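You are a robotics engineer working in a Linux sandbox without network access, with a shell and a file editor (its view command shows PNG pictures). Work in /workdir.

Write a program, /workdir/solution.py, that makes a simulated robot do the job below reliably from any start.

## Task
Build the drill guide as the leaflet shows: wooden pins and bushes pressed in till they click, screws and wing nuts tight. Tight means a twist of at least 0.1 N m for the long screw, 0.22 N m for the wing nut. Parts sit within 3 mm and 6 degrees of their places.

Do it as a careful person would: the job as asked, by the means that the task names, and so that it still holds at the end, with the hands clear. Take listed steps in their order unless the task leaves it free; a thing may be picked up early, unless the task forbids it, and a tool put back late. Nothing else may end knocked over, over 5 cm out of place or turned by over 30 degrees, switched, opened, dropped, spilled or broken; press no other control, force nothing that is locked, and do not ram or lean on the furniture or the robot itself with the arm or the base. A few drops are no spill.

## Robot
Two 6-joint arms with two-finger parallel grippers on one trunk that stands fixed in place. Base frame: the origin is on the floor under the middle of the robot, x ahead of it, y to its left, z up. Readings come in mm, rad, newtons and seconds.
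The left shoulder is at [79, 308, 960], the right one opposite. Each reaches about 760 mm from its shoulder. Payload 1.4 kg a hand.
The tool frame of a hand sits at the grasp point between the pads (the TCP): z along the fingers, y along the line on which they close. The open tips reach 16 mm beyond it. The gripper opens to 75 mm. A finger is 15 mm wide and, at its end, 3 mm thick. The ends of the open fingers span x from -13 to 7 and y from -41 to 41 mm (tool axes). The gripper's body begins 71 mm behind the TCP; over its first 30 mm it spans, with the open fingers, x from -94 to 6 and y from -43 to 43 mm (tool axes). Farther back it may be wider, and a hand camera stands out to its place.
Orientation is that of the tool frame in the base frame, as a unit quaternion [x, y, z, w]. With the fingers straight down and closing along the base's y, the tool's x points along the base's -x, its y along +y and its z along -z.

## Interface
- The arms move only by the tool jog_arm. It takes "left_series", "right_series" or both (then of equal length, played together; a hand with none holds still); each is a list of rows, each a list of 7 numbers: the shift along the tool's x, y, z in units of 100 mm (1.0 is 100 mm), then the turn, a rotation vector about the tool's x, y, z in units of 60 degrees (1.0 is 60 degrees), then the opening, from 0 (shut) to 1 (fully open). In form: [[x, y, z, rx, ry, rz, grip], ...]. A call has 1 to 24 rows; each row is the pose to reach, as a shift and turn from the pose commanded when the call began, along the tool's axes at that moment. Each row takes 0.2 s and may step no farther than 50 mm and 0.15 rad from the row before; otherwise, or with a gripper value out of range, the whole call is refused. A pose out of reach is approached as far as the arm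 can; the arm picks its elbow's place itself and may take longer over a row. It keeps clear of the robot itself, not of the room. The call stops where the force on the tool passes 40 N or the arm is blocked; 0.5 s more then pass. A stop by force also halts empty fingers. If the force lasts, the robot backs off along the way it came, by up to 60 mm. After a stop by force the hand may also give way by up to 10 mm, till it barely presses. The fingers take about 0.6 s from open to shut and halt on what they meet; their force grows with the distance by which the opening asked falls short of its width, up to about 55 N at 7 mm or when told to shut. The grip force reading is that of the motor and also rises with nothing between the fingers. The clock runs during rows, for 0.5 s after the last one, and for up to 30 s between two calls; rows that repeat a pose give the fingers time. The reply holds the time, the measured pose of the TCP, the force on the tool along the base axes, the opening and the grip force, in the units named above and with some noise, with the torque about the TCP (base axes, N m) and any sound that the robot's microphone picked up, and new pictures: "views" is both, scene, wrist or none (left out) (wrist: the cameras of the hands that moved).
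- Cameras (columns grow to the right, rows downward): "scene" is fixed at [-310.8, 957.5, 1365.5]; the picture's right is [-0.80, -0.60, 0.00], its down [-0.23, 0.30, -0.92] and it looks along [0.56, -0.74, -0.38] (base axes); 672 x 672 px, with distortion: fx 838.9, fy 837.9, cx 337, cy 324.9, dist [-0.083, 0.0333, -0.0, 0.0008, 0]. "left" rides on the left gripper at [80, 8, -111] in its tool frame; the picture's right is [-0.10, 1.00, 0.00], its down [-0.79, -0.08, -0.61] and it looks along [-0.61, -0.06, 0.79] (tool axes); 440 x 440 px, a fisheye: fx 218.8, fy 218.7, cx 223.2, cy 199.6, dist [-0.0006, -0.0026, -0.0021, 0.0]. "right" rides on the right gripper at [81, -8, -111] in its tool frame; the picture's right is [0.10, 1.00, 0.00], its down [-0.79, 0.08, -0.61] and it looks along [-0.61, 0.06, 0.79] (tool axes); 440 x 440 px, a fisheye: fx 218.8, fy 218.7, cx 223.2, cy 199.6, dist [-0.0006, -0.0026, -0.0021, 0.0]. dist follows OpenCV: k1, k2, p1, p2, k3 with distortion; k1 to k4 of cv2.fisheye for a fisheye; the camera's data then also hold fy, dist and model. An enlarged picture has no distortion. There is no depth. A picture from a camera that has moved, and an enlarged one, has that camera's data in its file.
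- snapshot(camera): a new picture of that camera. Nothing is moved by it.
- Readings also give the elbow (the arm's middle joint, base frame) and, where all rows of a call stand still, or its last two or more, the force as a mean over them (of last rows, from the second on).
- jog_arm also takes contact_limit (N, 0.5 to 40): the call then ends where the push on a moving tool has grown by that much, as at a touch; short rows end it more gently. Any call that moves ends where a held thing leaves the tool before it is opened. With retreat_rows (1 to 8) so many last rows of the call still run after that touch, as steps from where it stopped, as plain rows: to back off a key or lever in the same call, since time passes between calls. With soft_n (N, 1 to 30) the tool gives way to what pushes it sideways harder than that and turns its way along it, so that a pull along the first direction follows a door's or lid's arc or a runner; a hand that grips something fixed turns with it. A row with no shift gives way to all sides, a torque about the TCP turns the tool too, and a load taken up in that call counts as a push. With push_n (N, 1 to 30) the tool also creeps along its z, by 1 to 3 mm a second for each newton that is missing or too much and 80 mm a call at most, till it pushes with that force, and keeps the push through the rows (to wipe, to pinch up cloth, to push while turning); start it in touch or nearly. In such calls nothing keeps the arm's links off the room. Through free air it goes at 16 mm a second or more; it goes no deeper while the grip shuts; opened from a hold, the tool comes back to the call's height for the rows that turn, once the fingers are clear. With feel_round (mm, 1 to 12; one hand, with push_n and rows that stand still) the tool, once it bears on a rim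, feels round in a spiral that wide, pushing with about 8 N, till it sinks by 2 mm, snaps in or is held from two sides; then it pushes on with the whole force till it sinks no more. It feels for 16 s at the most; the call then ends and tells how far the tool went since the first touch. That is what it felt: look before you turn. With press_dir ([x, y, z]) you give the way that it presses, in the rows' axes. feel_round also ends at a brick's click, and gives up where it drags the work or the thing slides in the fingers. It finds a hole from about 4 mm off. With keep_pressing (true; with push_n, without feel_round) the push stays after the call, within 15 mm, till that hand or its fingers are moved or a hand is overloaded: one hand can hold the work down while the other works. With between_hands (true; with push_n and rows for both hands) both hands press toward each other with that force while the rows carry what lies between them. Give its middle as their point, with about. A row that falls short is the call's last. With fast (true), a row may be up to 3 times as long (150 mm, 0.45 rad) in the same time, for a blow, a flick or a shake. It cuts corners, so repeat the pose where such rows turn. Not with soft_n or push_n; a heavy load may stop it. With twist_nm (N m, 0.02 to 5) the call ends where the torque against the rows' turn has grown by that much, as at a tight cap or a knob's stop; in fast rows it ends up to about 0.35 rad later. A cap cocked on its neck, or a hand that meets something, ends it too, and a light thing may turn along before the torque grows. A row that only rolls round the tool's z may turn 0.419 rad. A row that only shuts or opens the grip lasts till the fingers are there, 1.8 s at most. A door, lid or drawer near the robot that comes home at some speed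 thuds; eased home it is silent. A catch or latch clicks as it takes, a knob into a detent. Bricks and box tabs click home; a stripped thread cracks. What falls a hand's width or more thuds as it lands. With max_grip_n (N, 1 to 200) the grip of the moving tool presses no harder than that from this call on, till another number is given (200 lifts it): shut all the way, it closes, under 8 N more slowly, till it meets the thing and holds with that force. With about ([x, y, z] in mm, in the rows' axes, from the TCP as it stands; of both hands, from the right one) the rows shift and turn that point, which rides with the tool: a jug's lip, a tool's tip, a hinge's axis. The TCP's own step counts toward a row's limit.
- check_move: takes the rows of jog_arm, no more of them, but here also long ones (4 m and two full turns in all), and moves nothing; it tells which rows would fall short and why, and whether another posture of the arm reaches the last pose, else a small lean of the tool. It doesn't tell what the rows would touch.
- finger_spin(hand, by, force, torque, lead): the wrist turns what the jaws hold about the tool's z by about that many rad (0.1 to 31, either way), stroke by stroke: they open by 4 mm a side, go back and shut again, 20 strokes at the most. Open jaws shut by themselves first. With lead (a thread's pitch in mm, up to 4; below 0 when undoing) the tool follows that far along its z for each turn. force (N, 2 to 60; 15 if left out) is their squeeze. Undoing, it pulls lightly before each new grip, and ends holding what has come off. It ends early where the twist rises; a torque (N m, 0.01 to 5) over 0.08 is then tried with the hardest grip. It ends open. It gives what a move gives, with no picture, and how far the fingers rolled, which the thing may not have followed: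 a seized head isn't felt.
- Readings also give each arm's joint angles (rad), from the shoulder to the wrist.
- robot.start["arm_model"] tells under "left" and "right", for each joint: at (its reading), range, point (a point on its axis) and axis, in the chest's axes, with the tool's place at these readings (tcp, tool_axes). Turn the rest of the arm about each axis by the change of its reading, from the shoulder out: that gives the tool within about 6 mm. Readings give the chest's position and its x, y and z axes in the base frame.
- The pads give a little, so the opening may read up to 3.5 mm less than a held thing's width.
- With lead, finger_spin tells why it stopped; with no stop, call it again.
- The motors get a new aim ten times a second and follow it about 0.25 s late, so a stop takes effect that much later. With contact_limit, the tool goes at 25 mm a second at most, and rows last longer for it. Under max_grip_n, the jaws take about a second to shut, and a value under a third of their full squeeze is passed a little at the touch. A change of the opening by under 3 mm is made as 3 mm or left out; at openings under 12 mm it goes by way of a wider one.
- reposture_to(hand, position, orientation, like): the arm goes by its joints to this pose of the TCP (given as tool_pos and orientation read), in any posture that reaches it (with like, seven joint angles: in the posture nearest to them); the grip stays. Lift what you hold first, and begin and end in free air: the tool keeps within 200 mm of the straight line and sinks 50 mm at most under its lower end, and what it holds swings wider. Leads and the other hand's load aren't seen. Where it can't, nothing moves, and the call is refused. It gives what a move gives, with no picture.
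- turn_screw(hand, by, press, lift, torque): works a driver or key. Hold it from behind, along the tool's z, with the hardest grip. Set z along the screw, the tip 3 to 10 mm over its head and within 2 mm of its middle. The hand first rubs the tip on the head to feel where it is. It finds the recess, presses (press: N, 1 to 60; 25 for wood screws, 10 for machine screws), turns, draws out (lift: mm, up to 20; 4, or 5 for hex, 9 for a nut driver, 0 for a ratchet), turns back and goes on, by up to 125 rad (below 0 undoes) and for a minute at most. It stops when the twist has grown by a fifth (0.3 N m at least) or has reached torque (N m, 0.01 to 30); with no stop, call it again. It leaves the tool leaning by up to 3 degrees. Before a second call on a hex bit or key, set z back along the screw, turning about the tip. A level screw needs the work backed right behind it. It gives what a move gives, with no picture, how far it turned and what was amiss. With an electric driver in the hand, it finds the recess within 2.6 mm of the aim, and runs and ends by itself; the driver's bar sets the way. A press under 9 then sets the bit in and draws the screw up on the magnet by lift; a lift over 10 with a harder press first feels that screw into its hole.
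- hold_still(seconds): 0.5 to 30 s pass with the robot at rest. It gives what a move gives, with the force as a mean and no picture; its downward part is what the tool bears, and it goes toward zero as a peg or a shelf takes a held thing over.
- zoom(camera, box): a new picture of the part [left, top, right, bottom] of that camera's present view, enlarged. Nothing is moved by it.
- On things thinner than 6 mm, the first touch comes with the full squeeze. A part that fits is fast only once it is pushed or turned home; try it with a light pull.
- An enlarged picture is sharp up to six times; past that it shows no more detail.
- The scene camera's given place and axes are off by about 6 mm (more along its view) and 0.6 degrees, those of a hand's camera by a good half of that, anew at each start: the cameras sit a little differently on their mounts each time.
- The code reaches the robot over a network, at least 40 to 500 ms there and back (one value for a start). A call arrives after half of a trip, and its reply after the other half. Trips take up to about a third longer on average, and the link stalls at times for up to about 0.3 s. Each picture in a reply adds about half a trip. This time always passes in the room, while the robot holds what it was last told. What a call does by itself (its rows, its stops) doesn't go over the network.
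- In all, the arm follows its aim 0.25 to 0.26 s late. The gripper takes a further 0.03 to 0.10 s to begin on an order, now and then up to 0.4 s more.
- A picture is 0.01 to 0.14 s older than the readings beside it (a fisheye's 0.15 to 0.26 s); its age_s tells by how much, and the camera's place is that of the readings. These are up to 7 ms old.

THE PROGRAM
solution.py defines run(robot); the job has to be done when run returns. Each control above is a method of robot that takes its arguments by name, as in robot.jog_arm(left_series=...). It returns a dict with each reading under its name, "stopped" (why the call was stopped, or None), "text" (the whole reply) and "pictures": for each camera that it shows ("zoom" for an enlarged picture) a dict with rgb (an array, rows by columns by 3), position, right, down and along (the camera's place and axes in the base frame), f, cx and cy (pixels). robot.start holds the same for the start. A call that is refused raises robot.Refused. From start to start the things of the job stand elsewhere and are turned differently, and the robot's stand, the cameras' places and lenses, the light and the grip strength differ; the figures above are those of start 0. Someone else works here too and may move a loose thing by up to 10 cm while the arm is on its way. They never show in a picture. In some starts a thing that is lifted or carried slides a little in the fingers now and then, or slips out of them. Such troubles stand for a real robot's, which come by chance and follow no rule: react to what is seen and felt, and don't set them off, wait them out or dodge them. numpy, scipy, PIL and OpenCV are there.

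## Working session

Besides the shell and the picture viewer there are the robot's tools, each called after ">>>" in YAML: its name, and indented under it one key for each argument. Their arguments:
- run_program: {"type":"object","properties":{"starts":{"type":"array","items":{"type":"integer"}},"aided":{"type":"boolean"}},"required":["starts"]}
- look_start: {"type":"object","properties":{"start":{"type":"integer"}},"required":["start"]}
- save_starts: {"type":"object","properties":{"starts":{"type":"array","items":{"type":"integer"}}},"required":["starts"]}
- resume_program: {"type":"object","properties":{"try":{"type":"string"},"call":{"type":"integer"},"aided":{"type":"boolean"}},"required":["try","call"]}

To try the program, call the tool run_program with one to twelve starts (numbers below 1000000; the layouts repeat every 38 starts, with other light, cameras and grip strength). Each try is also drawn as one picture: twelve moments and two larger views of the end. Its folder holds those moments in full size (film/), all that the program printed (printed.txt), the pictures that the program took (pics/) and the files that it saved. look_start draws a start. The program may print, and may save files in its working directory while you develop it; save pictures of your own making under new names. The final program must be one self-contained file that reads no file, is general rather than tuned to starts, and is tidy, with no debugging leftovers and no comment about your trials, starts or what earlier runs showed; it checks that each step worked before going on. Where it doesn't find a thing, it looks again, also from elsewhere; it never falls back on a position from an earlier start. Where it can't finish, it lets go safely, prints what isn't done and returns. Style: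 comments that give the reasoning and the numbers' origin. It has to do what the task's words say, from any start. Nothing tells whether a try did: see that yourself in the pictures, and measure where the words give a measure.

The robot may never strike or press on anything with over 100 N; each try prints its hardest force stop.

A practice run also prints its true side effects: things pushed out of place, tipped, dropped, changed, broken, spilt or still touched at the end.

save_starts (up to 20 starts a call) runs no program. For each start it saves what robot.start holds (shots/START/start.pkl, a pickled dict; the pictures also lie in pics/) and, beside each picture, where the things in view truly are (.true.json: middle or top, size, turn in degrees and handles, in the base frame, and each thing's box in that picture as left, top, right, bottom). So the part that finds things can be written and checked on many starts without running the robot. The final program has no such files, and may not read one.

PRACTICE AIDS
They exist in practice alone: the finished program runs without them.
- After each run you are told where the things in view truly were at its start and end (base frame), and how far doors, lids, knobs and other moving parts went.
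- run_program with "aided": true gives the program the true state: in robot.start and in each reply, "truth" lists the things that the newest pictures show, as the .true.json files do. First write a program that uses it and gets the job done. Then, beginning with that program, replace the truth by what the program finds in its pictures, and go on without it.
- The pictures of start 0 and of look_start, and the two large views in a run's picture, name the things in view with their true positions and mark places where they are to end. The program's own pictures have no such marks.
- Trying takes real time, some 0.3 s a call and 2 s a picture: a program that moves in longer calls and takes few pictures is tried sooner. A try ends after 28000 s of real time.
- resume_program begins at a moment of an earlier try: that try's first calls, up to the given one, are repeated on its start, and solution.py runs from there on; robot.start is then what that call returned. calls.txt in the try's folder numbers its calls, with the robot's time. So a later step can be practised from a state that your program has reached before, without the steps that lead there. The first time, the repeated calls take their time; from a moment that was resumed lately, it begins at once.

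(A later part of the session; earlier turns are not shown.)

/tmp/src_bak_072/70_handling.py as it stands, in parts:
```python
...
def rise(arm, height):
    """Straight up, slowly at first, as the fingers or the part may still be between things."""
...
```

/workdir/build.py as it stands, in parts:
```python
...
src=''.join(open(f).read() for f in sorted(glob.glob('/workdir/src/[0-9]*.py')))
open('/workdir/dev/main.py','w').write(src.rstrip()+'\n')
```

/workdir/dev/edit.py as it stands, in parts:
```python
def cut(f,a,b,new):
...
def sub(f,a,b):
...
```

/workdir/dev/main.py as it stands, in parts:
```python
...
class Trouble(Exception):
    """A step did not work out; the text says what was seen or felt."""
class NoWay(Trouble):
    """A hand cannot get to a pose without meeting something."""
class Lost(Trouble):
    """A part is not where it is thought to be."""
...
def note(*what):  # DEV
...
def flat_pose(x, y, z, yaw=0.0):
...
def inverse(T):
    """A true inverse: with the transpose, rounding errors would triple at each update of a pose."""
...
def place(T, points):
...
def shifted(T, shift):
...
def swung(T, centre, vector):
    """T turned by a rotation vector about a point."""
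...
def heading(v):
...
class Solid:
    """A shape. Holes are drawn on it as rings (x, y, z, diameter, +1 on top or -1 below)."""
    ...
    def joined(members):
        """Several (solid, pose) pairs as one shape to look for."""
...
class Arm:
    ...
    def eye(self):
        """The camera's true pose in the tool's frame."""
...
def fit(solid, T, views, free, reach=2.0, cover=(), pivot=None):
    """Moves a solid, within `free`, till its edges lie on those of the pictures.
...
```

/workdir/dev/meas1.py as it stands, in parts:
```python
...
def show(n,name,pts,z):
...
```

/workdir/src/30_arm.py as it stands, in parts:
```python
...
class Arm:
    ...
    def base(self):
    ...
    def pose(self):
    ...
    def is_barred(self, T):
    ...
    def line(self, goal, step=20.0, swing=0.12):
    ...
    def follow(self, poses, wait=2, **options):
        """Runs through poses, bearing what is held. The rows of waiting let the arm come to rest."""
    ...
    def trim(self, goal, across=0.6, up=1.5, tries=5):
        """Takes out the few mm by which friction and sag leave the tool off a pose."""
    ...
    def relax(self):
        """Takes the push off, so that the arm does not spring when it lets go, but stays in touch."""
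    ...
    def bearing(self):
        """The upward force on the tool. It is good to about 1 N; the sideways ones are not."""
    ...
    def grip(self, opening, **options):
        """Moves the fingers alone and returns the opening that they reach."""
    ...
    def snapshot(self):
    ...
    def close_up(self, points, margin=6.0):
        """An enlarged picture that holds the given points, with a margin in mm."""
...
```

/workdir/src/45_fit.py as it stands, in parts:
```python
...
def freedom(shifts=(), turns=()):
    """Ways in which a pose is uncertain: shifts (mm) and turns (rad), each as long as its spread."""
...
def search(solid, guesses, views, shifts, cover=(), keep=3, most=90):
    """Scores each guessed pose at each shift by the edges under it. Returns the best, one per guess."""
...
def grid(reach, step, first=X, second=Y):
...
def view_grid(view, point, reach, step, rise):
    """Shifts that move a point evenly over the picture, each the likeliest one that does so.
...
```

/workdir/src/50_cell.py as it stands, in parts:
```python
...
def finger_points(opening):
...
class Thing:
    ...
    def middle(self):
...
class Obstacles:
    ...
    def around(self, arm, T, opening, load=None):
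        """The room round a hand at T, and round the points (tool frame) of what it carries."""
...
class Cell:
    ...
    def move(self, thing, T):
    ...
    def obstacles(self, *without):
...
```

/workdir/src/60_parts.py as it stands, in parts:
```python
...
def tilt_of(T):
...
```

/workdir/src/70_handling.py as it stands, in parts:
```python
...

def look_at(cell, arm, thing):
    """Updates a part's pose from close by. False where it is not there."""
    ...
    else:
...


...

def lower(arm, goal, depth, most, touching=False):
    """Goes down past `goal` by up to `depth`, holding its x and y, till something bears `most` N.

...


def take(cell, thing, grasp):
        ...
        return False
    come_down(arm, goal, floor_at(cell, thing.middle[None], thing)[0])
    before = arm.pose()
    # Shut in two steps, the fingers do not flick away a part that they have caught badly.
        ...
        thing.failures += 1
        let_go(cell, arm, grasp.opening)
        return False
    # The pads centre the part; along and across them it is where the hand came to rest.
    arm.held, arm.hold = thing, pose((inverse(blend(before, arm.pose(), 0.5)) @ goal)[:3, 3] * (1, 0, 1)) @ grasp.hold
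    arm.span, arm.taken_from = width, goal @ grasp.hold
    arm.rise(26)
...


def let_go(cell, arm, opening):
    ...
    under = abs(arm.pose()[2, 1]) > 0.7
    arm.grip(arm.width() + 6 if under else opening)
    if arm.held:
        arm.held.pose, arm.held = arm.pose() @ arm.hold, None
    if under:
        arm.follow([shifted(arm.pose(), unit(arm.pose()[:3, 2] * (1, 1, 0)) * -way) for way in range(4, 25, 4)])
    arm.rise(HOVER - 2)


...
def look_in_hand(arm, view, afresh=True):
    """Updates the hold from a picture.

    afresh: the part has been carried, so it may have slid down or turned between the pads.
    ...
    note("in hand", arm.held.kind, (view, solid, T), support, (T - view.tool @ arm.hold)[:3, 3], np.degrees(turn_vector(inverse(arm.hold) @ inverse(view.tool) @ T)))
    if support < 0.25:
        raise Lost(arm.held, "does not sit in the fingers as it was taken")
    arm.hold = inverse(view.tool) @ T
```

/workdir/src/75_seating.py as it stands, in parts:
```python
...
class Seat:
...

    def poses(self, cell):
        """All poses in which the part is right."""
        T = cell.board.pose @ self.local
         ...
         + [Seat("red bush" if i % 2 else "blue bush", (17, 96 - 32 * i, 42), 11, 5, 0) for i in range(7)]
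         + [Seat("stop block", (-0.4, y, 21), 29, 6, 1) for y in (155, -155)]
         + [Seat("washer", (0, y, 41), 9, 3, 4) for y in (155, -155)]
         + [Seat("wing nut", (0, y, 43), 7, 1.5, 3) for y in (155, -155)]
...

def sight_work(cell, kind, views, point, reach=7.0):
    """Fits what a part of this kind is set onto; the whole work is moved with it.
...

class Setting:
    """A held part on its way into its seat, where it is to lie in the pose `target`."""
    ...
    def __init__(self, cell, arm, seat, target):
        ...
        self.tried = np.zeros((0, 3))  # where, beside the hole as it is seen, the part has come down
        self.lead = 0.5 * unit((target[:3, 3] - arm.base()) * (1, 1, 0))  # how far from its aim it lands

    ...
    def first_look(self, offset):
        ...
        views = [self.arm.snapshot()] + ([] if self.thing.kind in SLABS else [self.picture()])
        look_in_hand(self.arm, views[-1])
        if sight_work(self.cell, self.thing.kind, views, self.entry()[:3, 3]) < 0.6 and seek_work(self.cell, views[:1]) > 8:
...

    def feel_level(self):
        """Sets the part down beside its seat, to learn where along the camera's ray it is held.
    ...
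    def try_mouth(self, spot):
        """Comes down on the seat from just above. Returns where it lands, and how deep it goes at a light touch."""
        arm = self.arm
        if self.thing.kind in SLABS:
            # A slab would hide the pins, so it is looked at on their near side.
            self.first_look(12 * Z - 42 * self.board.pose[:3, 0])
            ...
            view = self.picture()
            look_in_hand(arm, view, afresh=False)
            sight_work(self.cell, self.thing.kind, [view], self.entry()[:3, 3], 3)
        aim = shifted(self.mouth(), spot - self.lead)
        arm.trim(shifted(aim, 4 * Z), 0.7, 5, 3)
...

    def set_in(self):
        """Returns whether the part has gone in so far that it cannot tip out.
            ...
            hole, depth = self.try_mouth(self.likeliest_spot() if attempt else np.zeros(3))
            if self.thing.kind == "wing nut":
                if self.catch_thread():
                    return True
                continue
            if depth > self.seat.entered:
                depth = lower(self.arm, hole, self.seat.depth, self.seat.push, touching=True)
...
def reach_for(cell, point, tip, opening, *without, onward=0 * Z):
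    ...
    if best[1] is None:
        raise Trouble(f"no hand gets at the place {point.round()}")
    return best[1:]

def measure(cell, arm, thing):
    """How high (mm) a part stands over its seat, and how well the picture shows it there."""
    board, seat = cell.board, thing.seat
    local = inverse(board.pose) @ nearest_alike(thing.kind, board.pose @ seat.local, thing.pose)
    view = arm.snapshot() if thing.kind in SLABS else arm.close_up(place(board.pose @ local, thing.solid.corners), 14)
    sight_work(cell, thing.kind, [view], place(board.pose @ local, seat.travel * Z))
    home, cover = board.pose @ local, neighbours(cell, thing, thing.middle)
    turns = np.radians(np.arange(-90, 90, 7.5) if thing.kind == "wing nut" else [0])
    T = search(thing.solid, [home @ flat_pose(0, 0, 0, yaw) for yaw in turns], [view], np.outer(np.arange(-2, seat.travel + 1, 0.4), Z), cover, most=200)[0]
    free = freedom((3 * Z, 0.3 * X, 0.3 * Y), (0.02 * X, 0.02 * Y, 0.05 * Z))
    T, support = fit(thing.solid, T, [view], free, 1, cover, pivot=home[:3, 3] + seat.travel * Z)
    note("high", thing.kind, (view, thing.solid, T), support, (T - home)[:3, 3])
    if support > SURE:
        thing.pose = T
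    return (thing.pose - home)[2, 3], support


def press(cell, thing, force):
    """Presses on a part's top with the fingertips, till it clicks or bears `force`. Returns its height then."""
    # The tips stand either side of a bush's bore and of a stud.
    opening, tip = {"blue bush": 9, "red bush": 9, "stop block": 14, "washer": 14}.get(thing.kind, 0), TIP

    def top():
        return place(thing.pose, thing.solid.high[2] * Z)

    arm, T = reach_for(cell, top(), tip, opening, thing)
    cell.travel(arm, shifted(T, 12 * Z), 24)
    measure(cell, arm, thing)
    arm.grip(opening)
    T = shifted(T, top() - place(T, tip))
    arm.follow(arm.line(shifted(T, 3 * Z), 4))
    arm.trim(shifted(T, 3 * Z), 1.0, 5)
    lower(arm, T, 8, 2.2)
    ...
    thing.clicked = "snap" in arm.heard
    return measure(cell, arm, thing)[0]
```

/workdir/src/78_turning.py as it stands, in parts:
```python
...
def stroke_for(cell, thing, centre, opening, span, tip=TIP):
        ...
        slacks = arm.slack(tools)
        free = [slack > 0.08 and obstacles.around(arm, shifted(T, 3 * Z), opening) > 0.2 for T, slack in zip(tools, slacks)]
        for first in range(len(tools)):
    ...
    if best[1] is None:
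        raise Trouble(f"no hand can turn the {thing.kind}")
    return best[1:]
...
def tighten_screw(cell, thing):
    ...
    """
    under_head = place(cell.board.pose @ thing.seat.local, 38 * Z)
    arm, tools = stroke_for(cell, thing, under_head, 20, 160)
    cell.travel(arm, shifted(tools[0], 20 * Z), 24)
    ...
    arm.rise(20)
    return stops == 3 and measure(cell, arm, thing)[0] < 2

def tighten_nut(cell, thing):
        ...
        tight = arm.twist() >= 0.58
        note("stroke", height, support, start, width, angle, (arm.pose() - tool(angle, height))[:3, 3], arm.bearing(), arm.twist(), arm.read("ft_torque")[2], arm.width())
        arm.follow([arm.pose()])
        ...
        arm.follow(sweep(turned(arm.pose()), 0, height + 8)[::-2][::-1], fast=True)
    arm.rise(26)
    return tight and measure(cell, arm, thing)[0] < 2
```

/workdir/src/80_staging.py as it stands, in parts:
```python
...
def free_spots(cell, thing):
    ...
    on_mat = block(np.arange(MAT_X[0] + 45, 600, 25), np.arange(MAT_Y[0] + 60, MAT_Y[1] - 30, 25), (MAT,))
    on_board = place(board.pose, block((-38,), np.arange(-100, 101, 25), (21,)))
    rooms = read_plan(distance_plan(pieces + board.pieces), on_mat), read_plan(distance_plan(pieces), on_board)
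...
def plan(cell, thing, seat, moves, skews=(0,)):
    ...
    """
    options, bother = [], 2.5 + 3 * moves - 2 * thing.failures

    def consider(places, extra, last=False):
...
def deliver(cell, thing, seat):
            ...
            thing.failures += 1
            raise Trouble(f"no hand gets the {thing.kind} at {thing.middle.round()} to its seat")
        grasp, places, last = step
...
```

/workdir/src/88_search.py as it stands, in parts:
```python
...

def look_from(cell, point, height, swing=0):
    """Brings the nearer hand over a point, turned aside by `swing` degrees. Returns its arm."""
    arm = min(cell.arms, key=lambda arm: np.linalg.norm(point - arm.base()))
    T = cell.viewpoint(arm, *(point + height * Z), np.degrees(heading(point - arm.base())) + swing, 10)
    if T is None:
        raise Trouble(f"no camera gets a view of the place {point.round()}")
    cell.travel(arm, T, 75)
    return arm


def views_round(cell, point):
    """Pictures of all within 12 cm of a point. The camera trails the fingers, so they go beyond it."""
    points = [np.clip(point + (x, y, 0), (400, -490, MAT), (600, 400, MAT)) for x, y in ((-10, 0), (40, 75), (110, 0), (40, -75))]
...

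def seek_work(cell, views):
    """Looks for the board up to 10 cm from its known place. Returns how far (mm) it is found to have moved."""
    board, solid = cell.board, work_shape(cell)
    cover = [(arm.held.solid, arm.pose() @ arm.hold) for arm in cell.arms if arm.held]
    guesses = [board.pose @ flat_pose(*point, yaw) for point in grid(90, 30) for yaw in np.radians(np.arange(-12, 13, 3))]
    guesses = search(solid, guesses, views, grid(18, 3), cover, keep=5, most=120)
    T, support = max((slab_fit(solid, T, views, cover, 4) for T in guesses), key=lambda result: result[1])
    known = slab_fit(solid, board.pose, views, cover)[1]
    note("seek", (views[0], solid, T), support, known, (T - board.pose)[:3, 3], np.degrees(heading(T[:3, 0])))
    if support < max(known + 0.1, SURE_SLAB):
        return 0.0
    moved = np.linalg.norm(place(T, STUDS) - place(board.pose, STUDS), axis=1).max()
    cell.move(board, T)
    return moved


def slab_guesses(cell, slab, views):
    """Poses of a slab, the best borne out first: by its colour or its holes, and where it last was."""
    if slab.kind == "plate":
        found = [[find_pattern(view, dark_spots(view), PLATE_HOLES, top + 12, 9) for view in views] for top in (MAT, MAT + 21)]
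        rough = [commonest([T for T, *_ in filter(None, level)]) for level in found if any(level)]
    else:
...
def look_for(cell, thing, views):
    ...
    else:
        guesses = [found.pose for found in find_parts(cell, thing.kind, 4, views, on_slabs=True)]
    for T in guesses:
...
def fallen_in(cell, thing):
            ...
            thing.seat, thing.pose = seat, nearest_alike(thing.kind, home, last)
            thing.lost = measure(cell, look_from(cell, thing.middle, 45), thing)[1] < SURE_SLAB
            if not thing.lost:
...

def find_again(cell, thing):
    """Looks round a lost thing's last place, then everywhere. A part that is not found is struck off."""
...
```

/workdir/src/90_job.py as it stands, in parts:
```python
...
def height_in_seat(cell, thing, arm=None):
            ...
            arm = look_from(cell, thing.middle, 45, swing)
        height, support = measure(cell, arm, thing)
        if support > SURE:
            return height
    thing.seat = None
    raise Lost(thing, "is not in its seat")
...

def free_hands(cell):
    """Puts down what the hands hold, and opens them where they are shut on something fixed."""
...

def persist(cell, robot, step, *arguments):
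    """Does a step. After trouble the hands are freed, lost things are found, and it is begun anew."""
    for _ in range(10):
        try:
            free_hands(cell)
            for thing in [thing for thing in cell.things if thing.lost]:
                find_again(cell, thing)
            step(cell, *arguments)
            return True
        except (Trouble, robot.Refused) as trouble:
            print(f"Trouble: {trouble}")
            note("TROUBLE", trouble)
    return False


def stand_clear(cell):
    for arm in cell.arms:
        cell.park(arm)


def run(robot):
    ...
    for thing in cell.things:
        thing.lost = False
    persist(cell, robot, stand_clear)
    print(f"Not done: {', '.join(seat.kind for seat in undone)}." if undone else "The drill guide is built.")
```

```bash
cd /workdir; cat > /tmp/e2.py <<'E'
import sys; sys.path.insert(0,'/workdir/dev')
from edit import *
# ---- handling
cut('70_handling.py','def look_at(cell','def lower(arm','''def look_at(cell, arm, thing, least=SURE):
    """Updates a part's pose from close by. False where it is not there."""
    if thing.kind in SLABS:
        view, cover, least = arm.snapshot(), neighbours(cell, thing, thing.middle), SURE_SLAB
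        guesses = [thing.pose @ flat_pose(0, 0, 0, yaw) for yaw in np.radians((-3, -1.5, 0, 1.5, 3))]
        T = search(thing.solid, guesses, [view], grid(10, 1.5), cover, most=200)[0]
        T, support = slab_fit(thing.solid, T, [view], cover)
    elif thing.seat:
        return measure(cell, arm, thing) is not None
    else:
        view = arm.close_up(place(thing.pose, thing.solid.corners), 12)
        T, support = recognise(cell, thing.kind, thing.middle, [view], view_grid(view, thing.middle, 9, 0.8, 0.55), thing)
    note("look", thing.kind, (view, thing.solid, T), support, place(T, thing.solid.middle) - thing.middle, tilt_of(T))
    if support > least:
        cell.move(thing, nearest_alike(thing.kind, T, thing.pose))
    return support > least


def come_down(arm, thing, goal, floor):
    """Lowers the open hand to a grasp, and returns that grasp as it turns out.

    Where a pad has to meet the part very low, or the part is thin, it feels for the floor. If
    that is lower than was thought, the part is that much farther along the ray it was seen on.
    """
    ray = thing.middle - (arm.pose() @ arm.eye())[:3, 3]
    arm.follow(arm.line(shifted(goal, 4 * Z), 6))
    arm.trim(shifted(goal, 4 * Z), up=4.5)
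    room = place(goal, finger_points(arm.opening))[:, 2].min() - floor
    low = place(goal, 12 * Z)[2] - abs(goal[2, 1]) * arm.opening - floor < 6.5
    error = lower(arm, goal, room + 6 if low or thing.kind == "washer" else 0, 1.8) - room
    if arm.bearing() - arm.free < 1.8:
        arm.trim(goal, 1.5, 1.8)
        return goal
    note("floor", error, room)
    goal = shifted(goal, -ray / ray[2] * error * (abs(error) < 6))
    level = arm.pose()[2, 3] - goal[2, 3] + 0.7 if low else max(arm.pose()[2, 3] - goal[2, 3], 0)
    if np.hypot(*(goal - arm.pose())[:2, 3]) > 2 or not low:  # leaning fingers also skid forward as they touch
        arm.relax()
        arm.trim(shifted(goal, level * Z), 1.5, 1.5 if low else 1.0, 3 if low else 5)
        if low:
            lower(arm, shifted(goal, level * Z), 3, 1.8, touching=True)
    return goal


''')
sub('70_handling.py',"    come_down(arm, goal, floor_at(cell, thing.middle[None], thing)[0])\n","    goal = come_down(arm, thing, goal, floor_at(cell, thing.middle[None], thing)[0])\n")
sub('70_handling.py','''        let_go(cell, arm, grasp.opening)
        return False
''','''        let_go(cell, arm, grasp.opening)
        if thing.failures % 4 == 3 and not thing.seat:
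            raise Lost(thing, "is not felt where it is seen")
        return False
''')
sub('70_handling.py','''    arm.rise(26)
    return True
''','''    arm.rise(26)
    if thing.seat and arm.bearing() - arm.free < -5:
        arm.follow([before])
        let_go(cell, arm, grasp.opening)
        raise Trouble(f"the {thing.kind} does not come out of its seat")
    thing.seat = None
    return True
''')
cut('70_handling.py','''    arm.grip(arm.width() + 6 if under''','''    if under:
        arm.follow([shifted(arm.pose(), unit''','''    thing, arm.held = arm.held, None
    if thing and thing.kind == "screw":  # let go from the full squeeze, its thin shank springs out sideways
        for width, force in ((0, 12), (0, 3), (arm.span + 5.5, 200)):
            arm.grip(width, max_grip_n=force)
    arm.grip(arm.span + 6 if thing and under else opening)
    if thing:
        thing.pose = arm.pose() @ arm.hold
''')
sub('70_handling.py','''    """Updates the hold from a picture.
''','''    """Updates the hold from a picture, and returns how well that bears it out.
''')
sub('70_handling.py','''    if support < 0.25:
        raise Lost(arm.held, "does not sit in the fingers as it was taken")
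    arm.hold = inverse(view.tool) @ T
''','''    if afresh and support < SURE:
        raise Lost(arm.held, "does not sit in the fingers as it was taken")
    arm.hold = inverse(view.tool) @ T
    return support
''')
# ---- seating
sub('75_seating.py','(-0.4, y, 21), 29, 6, 1)','(-0.4, y, 21), 29, 14, 1)')
sub('75_seating.py','(0, y, 41), 9, 3, 4)','(0, y, 41), 9, 3, 4.5)')
cut('75_seating.py','def sight_work(','class Setting','''def fit_work(cell, seat, views, reach):
    """Fits what a seat is part of; the whole work is moved with it. Returns how well the pictures bear that out.

    Only what is fast and rigid with the seat is fitted; all else just hides things.
    Its height is left as it is: the arm knows that better than a picture's scale tells it.
    """
    board, arm, point = cell.board, views[0].arm, seat.mouth(cell)
    rigid = ("plate", *ON_PLATE) if seat.kind in ON_PLATE else ("board", "pin", "fence", "washer")
    members = [thing for thing in cell.things if thing.kind in rigid and (thing.fast or thing is board)]
    solid = Solid.joined([(thing.solid, inverse(board.pose) @ thing.pose) for thing in members])
    solid.middle = place(inverse(board.pose), point)
    if arm.held:
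        arm.held.pose = views[0].tool @ arm.hold
    cover = [(thing.solid, thing.pose) for thing in cell.things if thing not in members
             and np.linalg.norm(thing.middle - point) < thing.solid.radius + 90]
    T = search(solid, [board.pose], views, view_grid(views[-1], point, reach, reach / 8, 0), cover, most=200)[0]
    T, support = fit(solid, T, views, freedom((3 * X, 3 * Y), (0.012 * Z,)), max(reach / 4, 0.8), cover)
    note("work", seat.kind, (views[-1], solid, T), support, place(T, solid.middle) - point, np.degrees(heading(T[:3, 0])))
    if support > SURE_SLAB:
        cell.move(board, T)
    return support


def sight_work(cell, seat, views, reach=7.0):
    """Updates the work's pose from pictures of a seat. Where they leave doubt, a wide picture decides."""
    before = seat.mouth(cell)
    if fit_work(cell, seat, views, reach) < 0.7:
        views = [views[0].arm.snapshot(), views[-1]]
        seek_work(cell, views[:1])
        if fit_work(cell, seat, views, 5) < SURE_SLAB:
            raise Lost(cell.board, "does not show where it was seen")
    if np.linalg.norm(seat.mouth(cell) - before) > 18:
        raise Trouble("the board has moved")


''')
sub('75_seating.py','''    def poses(self, cell):
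        """All poses''','''    def mouth(self, cell):
        """The middle of the hole's rim, or of the peg's top."""
        return place(cell.board.pose @ self.local, self.travel * Z)

    def poses(self, cell):
        """All poses''')
sub('75_seating.py','''        self.lead = 0.5 * unit''','''        self.support = 0.0  # with which the part last showed in the fingers
        self.lead = 0.5 * unit''')
cut('75_seating.py','''        look_in_hand(self.arm, views[-1])''','''    def feel_level''','''        self.support = look_in_hand(self.arm, views[-1])
        sight_work(self.cell, self.seat, views)

''')
sub('75_seating.py','''        """Comes down on the seat from just above. Returns where it lands, and how deep it goes at a light touch."""''','''        """Comes down on the seat from just above. Returns where it lands, and how deep it goes at a light touch.

        Returns no place where the last touch has shifted the part in the fingers.
        """''')
sub('75_seating.py','''            look_in_hand(arm, view, afresh=False)
            sight_work(self.cell, self.thing.kind, [view], self.entry()[:3, 3], 3)
''','''            if look_in_hand(arm, view, afresh=False) < 0.65 * self.support:
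                return None, 0
            sight_work(self.cell, self.seat, [view], 3.5)
''')
sub('75_seating.py','''    def set_in(self):''','''    def pass_fence(self, hole):
        """A stop block has only 1 mm to spare beside the fence. From its top it is lifted, drawn back and turned a little."""
        arm = self.arm
        for yaw in np.radians((0, 2, -2, 4, -4)):
            goal = shifted(swung(hole, (hole @ arm.hold)[:3, 3], yaw * Z), -2 * self.board.pose[:3, 0])
            arm.follow([shifted(goal, -4 * Z)])
            depth = lower(arm, goal, self.seat.caught + 2, self.touch + 1, touching=True)
            note("fence", yaw, depth, (arm.pose() - self.mouth())[:3, 3])
            if depth > self.seat.caught:
                break
        return shifted(arm.pose(), depth * Z), depth

    def set_in(self):''')
sub('75_seating.py','''            if self.thing.kind == "wing nut":
                if self.catch_thread():
                    return True
                continue
''','''            if hole is None:
                break
            if self.thing.kind == "wing nut":
                if self.catch_thread():
                    return True
                continue
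            if self.thing.kind == "stop block" and 6 < depth < self.seat.caught:
                hole, depth = self.pass_fence(hole)
''')
sub('75_seating.py','raise Trouble(f"no hand gets at the place','raise NoWay(f"no hand gets at the place')
cut('75_seating.py','def measure(','def press(','''def measure(cell, arm, thing):
    """Updates the pose of a part in its seat. Returns how high (mm) it stands, or None where it does not show."""
    board, seat, solid = cell.board, thing.seat, thing.solid
    local = inverse(board.pose) @ nearest_alike(thing.kind, board.pose @ seat.local, thing.pose)
    view = arm.snapshot() if thing.kind in SLABS else arm.close_up(place(board.pose @ local, solid.corners), 16)
    sight_work(cell, seat, [view])
    home, cover = board.pose @ local, neighbours(cell, thing, thing.middle)
    guesses = [home @ flat_pose(0, 0, 0, yaw) for yaw in np.radians(np.arange(-90, 90, 7.5) if thing.kind == "wing nut" else [0])]
    T = search(solid, guesses, [view], np.outer(np.arange(-2, seat.travel + 1, 0.4), Z), cover, most=200)[0]
    free = freedom((3 * Z, 0.3 * X, 0.3 * Y), (0.02 * X, 0.02 * Y, 0.05 * Z))
    T, support = fit(solid, T, [view], free, 1, cover, pivot=seat.mouth(cell))
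    if support < SURE_SLAB and thing.kind in ("screw", "stop block"):  # these may be stuck askew or beside their place
        guesses = [shifted(home, height * Z) for height in np.arange(6, seat.travel, 3)]
        guesses = search(solid, guesses, [view], grid(10, 0.8), cover, most=200)
        fits = [fit(solid, guess, [view], freedom(2 * np.eye(3), 0.05 * np.eye(3)), 1.5, cover) for guess in guesses]
        T, support = max([(T, support + 0.1)] + fits, key=lambda result: result[1])
        support -= 0.1
    note("high", thing.kind, (view, solid, T), support, (T - home)[:3, 3])
    if support < 0.42:
        return None
    thing.pose = T
    return (T - home)[2, 3]


def height_of(cell, arm, thing):
    height = measure(cell, arm, thing)
    if height is None:
        raise Trouble(f"the {thing.kind} does not show in its seat")
    return height


''')
sub('75_seating.py','''    measure(cell, arm, thing)
    arm.grip(opening)''','''    height_of(cell, arm, thing)
    arm.grip(opening)''')
sub('75_seating.py','''    return measure(cell, arm, thing)[0]''','''    return height_of(cell, arm, thing)''')
# ---- turning
sub('78_turning.py',"free = [slack > 0.08 and obstacles.around(arm, shifted(T, 3 * Z), opening) > 0.2 for T, slack in zip(tools, slacks)]","free = [slack > 0.08 and not arm.is_barred(T) and obstacles.around(arm, shifted(T, 3 * Z), opening) > 0.2\n                for T, slack in zip(tools, slacks)]")
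sub('78_turning.py','raise Trouble(f"no hand can turn','raise NoWay(f"no hand can turn')
sub('78_turning.py','''    under_head = place(cell.board.pose @ thing.seat.local, 38 * Z)
''','''    under_head = thing.seat.mouth(cell)
''')
sub('78_turning.py','''    measure(cell, arm, thing)
    axis = place(cell.board.pose @ thing.seat.local, 38 * Z)
''','''    height_of(cell, arm, thing)
    axis = thing.seat.mouth(cell)
''')
sub('78_turning.py',"stops == 3 and measure(cell, arm, thing)[0] < 2","stops == 3 and height_of(cell, arm, thing) < 2")
sub('78_turning.py','''        height, support = measure(cell, arm, thing)
        if support < SURE:
            raise Trouble("the wing nut does not show on its stud")
''','''        height = height_of(cell, arm, thing)
''')
sub('78_turning.py','note("stroke", height, support, start','note("stroke", height, start')
sub('78_turning.py',"tight and measure(cell, arm, thing)[0] < 2","tight and height_of(cell, arm, thing) < 2")
# ---- staging
sub('80_staging.py','''np.arange(-100, 101, 25), (21,)))''','''np.arange(-100, 101, 25), (21,)))[:0 if board.lost else None]''')
sub('80_staging.py',"    options, bother = [], 2.5 + 3 * moves - 2 * thing.failures\n","    # A washer that has been laid flat is hard to take again.\n    options, bother = [], 2.5 + 3 * moves - 2 * thing.failures + 4 * (thing.kind == \"washer\")\n")
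sub('80_staging.py','raise Trouble(f"no hand gets the','raise NoWay(f"no hand gets the')
# ---- search
cut('88_search.py','def look_from','def views_round','''def look_from(cell, point, height, swing=0):
    """Brings a hand over a point, if it can the nearer one and turned aside by `swing` degrees. Returns its arm."""
    arms = sorted(cell.arms, key=lambda arm: np.linalg.norm(point - arm.base()))
    for arm, aside in itertools.product(arms, (0, -45, 45, -90, 90)):
        T = cell.viewpoint(arm, *(point + height * Z), np.degrees(heading(point - arm.base())) + swing + aside, 10)
        if T is not None:
            cell.travel(arm, T, 75)
            return arm
    raise NoWay(f"no camera gets a view of the place {point.round()}")


''')
cut('88_search.py','def seek_work','def slab_guesses','''def seek_work(cell, views):
    """Looks for the board at its known place and up to 10 cm from there."""
    board, solid = cell.board, work_shape(cell)
    held = [(arm.held.solid, arm.pose() @ arm.hold) for arm in cell.arms if arm.held]
    riders = [thing for thing in cell.things if thing.seat and thing.kind not in SLABS]

    def best(guesses):
        fits = [slab_fit(solid, T, views, held + [(thing.solid, T @ inverse(board.pose) @ thing.pose) for thing in riders], 4)
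                for T in search(solid, guesses, views, grid(18, 3), held, keep=4, most=120)]
        return max(fits, key=lambda result: result[1])

    T, support = best([board.pose @ flat_pose(0, 0, 0, yaw) for yaw in np.radians((-3, -1.5, 0, 1.5, 3))])
    if support < 0.6:
        far = best([board.pose @ flat_pose(*point, yaw) for point in grid(90, 30) for yaw in np.radians(np.arange(-12, 13, 3))])
        T, support = far if far[1] > support + 0.1 else (T, support)
    note("seek", (views[0], solid, T), support, (T - board.pose)[:3, 3], np.degrees(heading(T[:3, 0])))
    if support > SURE_SLAB:
        cell.move(board, T)


''')
cut('88_search.py','''        guesses = [found.pose for found in find_parts''','''            thing.lost = False
            return True
    return False


def fallen_in''','''        holders = [pose(point) for point in HOLDERS.get(thing.kind, ()) if np.hypot(*(thing.middle - point)[:2]) < 30]
        guesses = holders + [found.pose for found in find_parts(cell, thing.kind, 4, views, on_slabs=True)]
    for T in guesses:
        cell.move(thing, T)
        # Of many places that are tried, one may well look a little like the part. A pin has little contrast.
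        if look_at(cell, look_from(cell, thing.middle, 100 if thing.kind in SLABS else 45), thing, 0.4 if thing.kind == "pin" else 0.55):
''')
cut('88_search.py','''            thing.lost = measure(cell''','''def find_again''','''            thing.lost = False
            if measure(cell, look_from(cell, thing.middle, 45), thing) is not None:
                return True
            thing.seat, thing.pose, thing.lost = None, last, True
    return False


''')
# ---- job
cut('90_job.py','''        height, support = measure''','''def free_hands''','''        height = measure(cell, arm, thing)
        if height is not None:
            return height
    thing.seat = None
    raise Lost(thing, "is not in its seat")


def put_in(cell, thing, seat):
    """Sets a part loosely into a seat. Returns how high it stands there."""
    arm, target = deliver(cell, thing, seat)
    setting, arm.heard = Setting(cell, arm, seat, target), ""
    if not any(setting.set_in() for _ in range(3)):
        thing.failures += 1
        raise Trouble(f"the {seat.kind} does not go in")
    let_go(cell, arm, arm.width() + 12)
    thing.seat, thing.clicked, thing.failures = seat, "snap" in arm.heard, 0
    thing.pose = nearest_alike(seat.kind, cell.board.pose @ seat.local, thing.pose)
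    return height_in_seat(cell, thing, arm)


def build_in(cell, seat):
    """Fills a seat and makes its part fast. Called again after trouble, it goes on where it was."""
    seated = [thing for thing in cell.things if thing.seat is seat]
    thing = seated[0] if seated else next_part(cell, seat)
    height = height_in_seat(cell, thing) if seated else put_in(cell, thing, seat)
    if seat.kind not in SLABS and not thing.clicked and (height > 11 or np.hypot(*(thing.middle - seat.mouth(cell))[:2]) > 2.5):
        note("astray", height, thing.middle - seat.mouth(cell))
        height = put_in(cell, thing, seat)  # it hangs on an edge or stands beside its hole: no push would help
    if seat.kind == "screw":
        done = height < 11 and tighten_screw(cell, thing)
    elif seat.kind == "wing nut":
        done = tighten_nut(cell, thing)
    elif seat.kind == "pin" or "bush" in seat.kind:
        height = height if thing.clicked else press(cell, thing, min(32 + 7 * thing.failures, 46))
        # A click may have gone unheard: a part that lies flush after three hard pushes is home.
        done = thing.clicked or thing.failures >= 2 and height < 1
    else:
        done = height < 1.5 or press(cell, thing, min(12 + 8 * thing.failures, 28)) < 2.5
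    if not done:
        thing.failures += 1
        raise Trouble(f"the {seat.kind} is not home")
    thing.fast, thing.pose = True, nearest_alike(seat.kind, cell.board.pose @ seat.local, thing.pose)


''')
cut('90_job.py','def persist(','def stand_clear','''def persist(cell, robot, step, *arguments):
    """Does a step. After trouble the hands are freed, lost things are found, and it is begun anew."""
    cell.caution, cell.left.barred, cell.right.barred = 1.0, [], []
    for _ in range(12):
        try:
            free_hands(cell)
            for thing in [thing for thing in cell.things if thing.lost]:
                find_again(cell, thing)
            step(cell, *arguments)
            return True
        except (Trouble, robot.Refused) as trouble:
            print(f"Trouble: {trouble}")
            note("TROUBLE", trouble)
            if isinstance(trouble, NoWay):
                cell.caution *= 0.6
    return False


''')
E
python /tmp/e2.py && python build.py && cat build.py; grep -n "SURE\b" src/*.py
```

```text
import glob,sys
src=''.join(open(f).read() for f in sorted(glob.glob('/workdir/src/[0-9]*.py')))
open('/workdir/dev/main.py','w').write(src.rstrip()+'\n')
src/70_handling.py:7:SURE = 0.33  # the bare mat bears a part's edges out to 0.25 at the most
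src/70_handling.py:16:def look_at(cell, arm, thing, least=SURE):
src/70_handling.py:174:    if afresh and support < SURE:
```

```bash
cd /workdir && wc -l src/* dev/ex.py dev/dry.py && cat dev/ex.py && cat /tmp/solution_trial.py && cat build.py
```

```text
   199 src/10_geometry.py
    70 src/20_bench.py
   298 src/30_arm.py
   200 src/40_views.py
   155 src/45_fit.py
   221 src/50_cell.py
   215 src/55_survey.py
   205 src/60_parts.py
   203 src/65_grasps.py
   179 src/70_handling.py
   297 src/75_seating.py
   124 src/78_turning.py
   177 src/80_staging.py
   140 src/85_board.py
   114 src/88_search.py
   120 src/90_job.py
   144 dev/ex.py
    39 dev/dry.py
  3100 total
"""dev-only: restore a saved cell in a resumed run; notes go to the printout and to picture sheets"""
import sys,time,pickle; sys.path.insert(0,'/workdir/dev')
import main
from main import *
from rec import *
from dbg import draw,sheet
np.set_printoptions(precision=1,suppress=True,linewidth=170)
IMS=[]; STATE={'quiet':()}
def note(*what):
    out=[]; pics=[]
    for w in what:
        if isinstance(w,Cell): keep(w,'s%s'%what[1],quiet=True); out.append('t=%.0f cpu=%.0f'%(w.left.latest['time'],time.process_time()))
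        elif isinstance(w,list) and len(w) and isinstance(w[0],View): pass
        elif isinstance(w,tuple) and len(w) and isinstance(w[0],View): pics.append(w)
        elif isinstance(w,(float,np.floating)): out.append('%.2f'%w)
        else: out.append(str(w))
    r=STATE.get('r'); line=f"[{r.n if r else ''}] "+' '.join(out)
    for w in pics:
        items=[(w[i],w[i+1],c) for i,c in zip(range(1,len(w),2),((0,255,0),(255,0,255),(0,255,255)))]
        IMS.append(cv2.resize(draw(w[0],items,text=line[:50]),(440,440))); line+=f' #{len(IMS)-1}'
        cv2.imwrite(f'n{len(IMS)-1:03d}.jpg',IMS[-1][...,::-1]); 
        if STATE.get('views') and len(w)>1:
            v=copy.copy(w[0]); v.field=None; v.arm=None; pickle.dump((what[:2] if isinstance(what[1],str) else what[:1],v,w[2]),open(f'v{len(IMS)-1:03d}.pk','wb'))
        if STATE.get('lean'): IMS[-1]=None
    if r: r.log.write('  NOTE '+line+'\n'); r.log.flush()
    if str(what[0]) not in STATE['quiet']: print(line)
main.note=note
def restore(robot,path,n=None):
    d=pickle.load(open(path,'rb')); cell=d['cell']; r=Rec(robot,n or d['n']); STATE['r']=r
    pad(cell)
    latest=cell.left.latest; latest.update(robot.start)
    for a in cell.arms:
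        a.robot=r; a.latest=latest; a.free=getattr(a,"free",0.); a.heard=""; a.span=a.width()
        if n or not d.get('aims'): a.anchor()
    for t in cell.things: t.failures=getattr(t,"failures",0); t.lost=getattr(t,"lost",False); t.solid=SOLIDS[t.kind]; t.seat=getattr(t,'seat',None); t.pose=pose(t.pose[:3,3],Rotation.from_matrix(t.pose[:3,:3]).as_matrix())
    return cell,r,d
def keep(cell,name,quiet=False,**kw):
    r=cell.left.robot; lat=cell.left.latest; pics=lat.pop('pictures',None); save(dict(cell=cell,n=r.n,aims=True,**kw),name+'.pk')
    if not quiet: note('state',name,'call',r.n)
def desc(T): return np.r_[T[:3,3],np.degrees(turn_vector(T))]
def extra(arm):
    t=arm.latest['text']; return [l[:110] for l in t.split('\n') if not l.startswith(('left_','right_','chest','time','left joints','right joints','stops so far'))]
def kinds(cell,kind): return [t for t in cell.things if t.kind==kind]
def load_view(arm,stem,width=28):
    import json
    d=json.load(open(stem+'.json')); d['rgb']=cv2.imread(stem+'.png')[...,::-1].copy(); arm.latest[f'{arm.name}_gripper_width']=width
    if 'dist' not in d and 'zoom' not in stem: d={**arm.lens,**d}
    return View(arm,d)
def unpickle(path):
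    d=pickle.load(open(path,'rb'))
    for t in d['cell'].things: t.solid=SOLIDS[t.kind]; t.failures=0; t.lost=False
    pad(d["cell"])
    return d
def pad(cell):
    cell.lane=getattr(cell,'lane',[])
    for t in cell.things: t.clicked=getattr(t,'clicked',False); t.seat=getattr(t,'seat',None)
    for a in cell.arms: a.free=getattr(a,'free',0.); a.heard=''; a.held=getattr(a,'held',None)
    for a in cell.arms: a.mat_colour=getattr(a,'mat_colour',np.array([4.9,4.9,4.8]))
    for t in cell.things: t.fast=getattr(t,'fast',bool(t.seat))
    for a in cell.arms: a.errors=np.r_[a.errors,np.zeros(len(ERROR_SPREAD)-len(a.errors))]

QUIET=('lower','slide','push','in hand','work','look','stroke','state','pressed','high','plan','grip','felt','hop','pushed','wiggled','caught','HEARD','stock','pulled','calibrated','DONE')
def whole(robot,quiet=QUIET):
    """the whole job with a log"""
    r=Rec(robot); STATE.update(r=r,quiet=quiet,lean=True); main.print=lambda *a:note('SAY',*a) if not str(a[0]).startswith('Trouble') else None
    try: main.run(r)
    finally: note('END','t=%.0f cpu=%.0f'%(r.time,time.process_time()))
def onward(robot,path,quiet=QUIET,last=19):
    """the rest of the job from a kept state"""
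    cell,r,d=restore(robot,path); STATE.update(quiet=quiet,lean=True); main.print=lambda *a:None
    for i,seat in enumerate(SEATS[:last+1]):
        if i<=int(os.path.basename(path)[1:-3]): continue
        if i in(0,4): persist(cell,r,bring_board)
        if not persist(cell,r,build_in,seat): break
        note('DONE',i,seat.kind,cell)
    for t in cell.things: t.lost=False
    persist(cell,r,stand_clear); note('END',i)

class Enough(BaseException): pass
def trial(robot,seats=range(20),cap=4300,tries=5,before=None,quiet=QUIET):
    """the job, or some of its seats; a seat that fails is skipped; ends at a simulated time"""
    import traceback
    r=Rec(robot); STATE.update(r=r,quiet=quiet+('seek',),lean=True); main.print=lambda *a:None
    cell=Cell(r)
    def keep_on(step,*args):
        for _ in range(tries):
            if r.time>cap: raise Enough
            try:
                free_hands(cell)
                for t in [t for t in cell.things if t.lost]: find_again(cell,t)
                step(cell,*args); return True
            except (Trouble,r.Refused) as e: note('TROUBLE',e)
            except Exception: note('BUG',traceback.format_exc()[-700:])
        return False
    try:
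        keep_on(take_stock)
        for i in seats:
            if i in (0,4) or (i>4 and 4 not in seats and i==min(k for k in seats if k>4)): keep_on(bring_board); cell.lane=[]
            if i==0 and before: keep_on(before)
            if keep_on(build_in,SEATS[i]): note('DONE',i,SEATS[i].kind,cell)
            else:
                note('FAILED',i,SEATS[i].kind)
                if i<4: break
    except Enough: note('CAP')
    try:
        for t in cell.things: t.lost=False
        free_hands(cell); stand_clear(cell)
    finally: note('END','t=%.0f cpu=%.0f'%(r.time,time.process_time()))
def start_number():
    import re
    m=re.search(r'start(\d+)',os.getcwd()); return int(m.group(1)) if m else -1
def washer_flat(cell):
    t=cell.all('washer')[0]
    if t.middle[2]>748: note('washer to mat',move_to(cell,t,stands_aside(cell,t,t.pose)),t.middle)
def survey_views(run):
    """the cell as the survey left it, and the survey's pictures"""
    import glob
    d='/workdir/runs/'+run; cell=unpickle(d+'/s-1.pk')['cell']; views=[]
    fs=sorted(glob.glob(d+'/pics/*.png'),key=lambda f:int(os.path.basename(f).split('_')[0])); zooms=0
    for f in fs[4:]:
        cam=f[:-4].split('_')[-1]
        if cam=='zoom':
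            zooms+=1
            if zooms==6: break
            continue
        views.append(load_view(getattr(cell,cam),f[:-4],75))
    for a in cell.arms: a.mat_colour=mat_colour([v for v in views if v.arm is a])
    return cell,views
def noted_views(run,pattern):
    """(match, view, the notes after it) for each note that matches; the view is the newest picture then"""
    import glob,re
    d='/workdir/runs/'+run; cell=unpickle(d+'/s-1.pk')['cell']
    fs=sorted(glob.glob(d+'/pics/*.png'),key=lambda f:int(os.path.basename(f).split('_')[0]))[3:]
    L=open(d+'/log.txt').read().replace('np.float64','').split('\n'); k=-1; w={'l':75,'r':75}; out=[]
    for i,l in enumerate(L):
        p=l.split()
        if len(p)>2 and p[0].isdigit():
            if p[1] in('zoom','snapshot'): k+=1; h=p[2]
            else:
                m=re.search(r' w=([\d.]+)',l)
                if m: w[p[2]]=float(m.group(1))
        m=re.search(pattern,l) if 'NOTE' in l else None
        if m: out.append((m,(lambda f=fs[k][:-4],h=h,wd=w[h]:load_view(cell.left if h=='l' else cell.right,f,wd)),[x for x in L[i+1:i+60] if 'NOTE' in x and ' lower ' not in x]))
    return cell,out
import sys; sys.path.insert(0,'/workdir/dev')
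from ex import *
def run(robot):
    s=start_number(); print('start',s,os.getcwd())
    trial(robot,before=washer_flat if s in (1,7,15) else None)
import glob,sys
src=''.join(open(f).read() for f in sorted(glob.glob('/workdir/src/[0-9]*.py')))
open('/workdir/dev/main.py','w').write(src.rstrip()+'\n')
```

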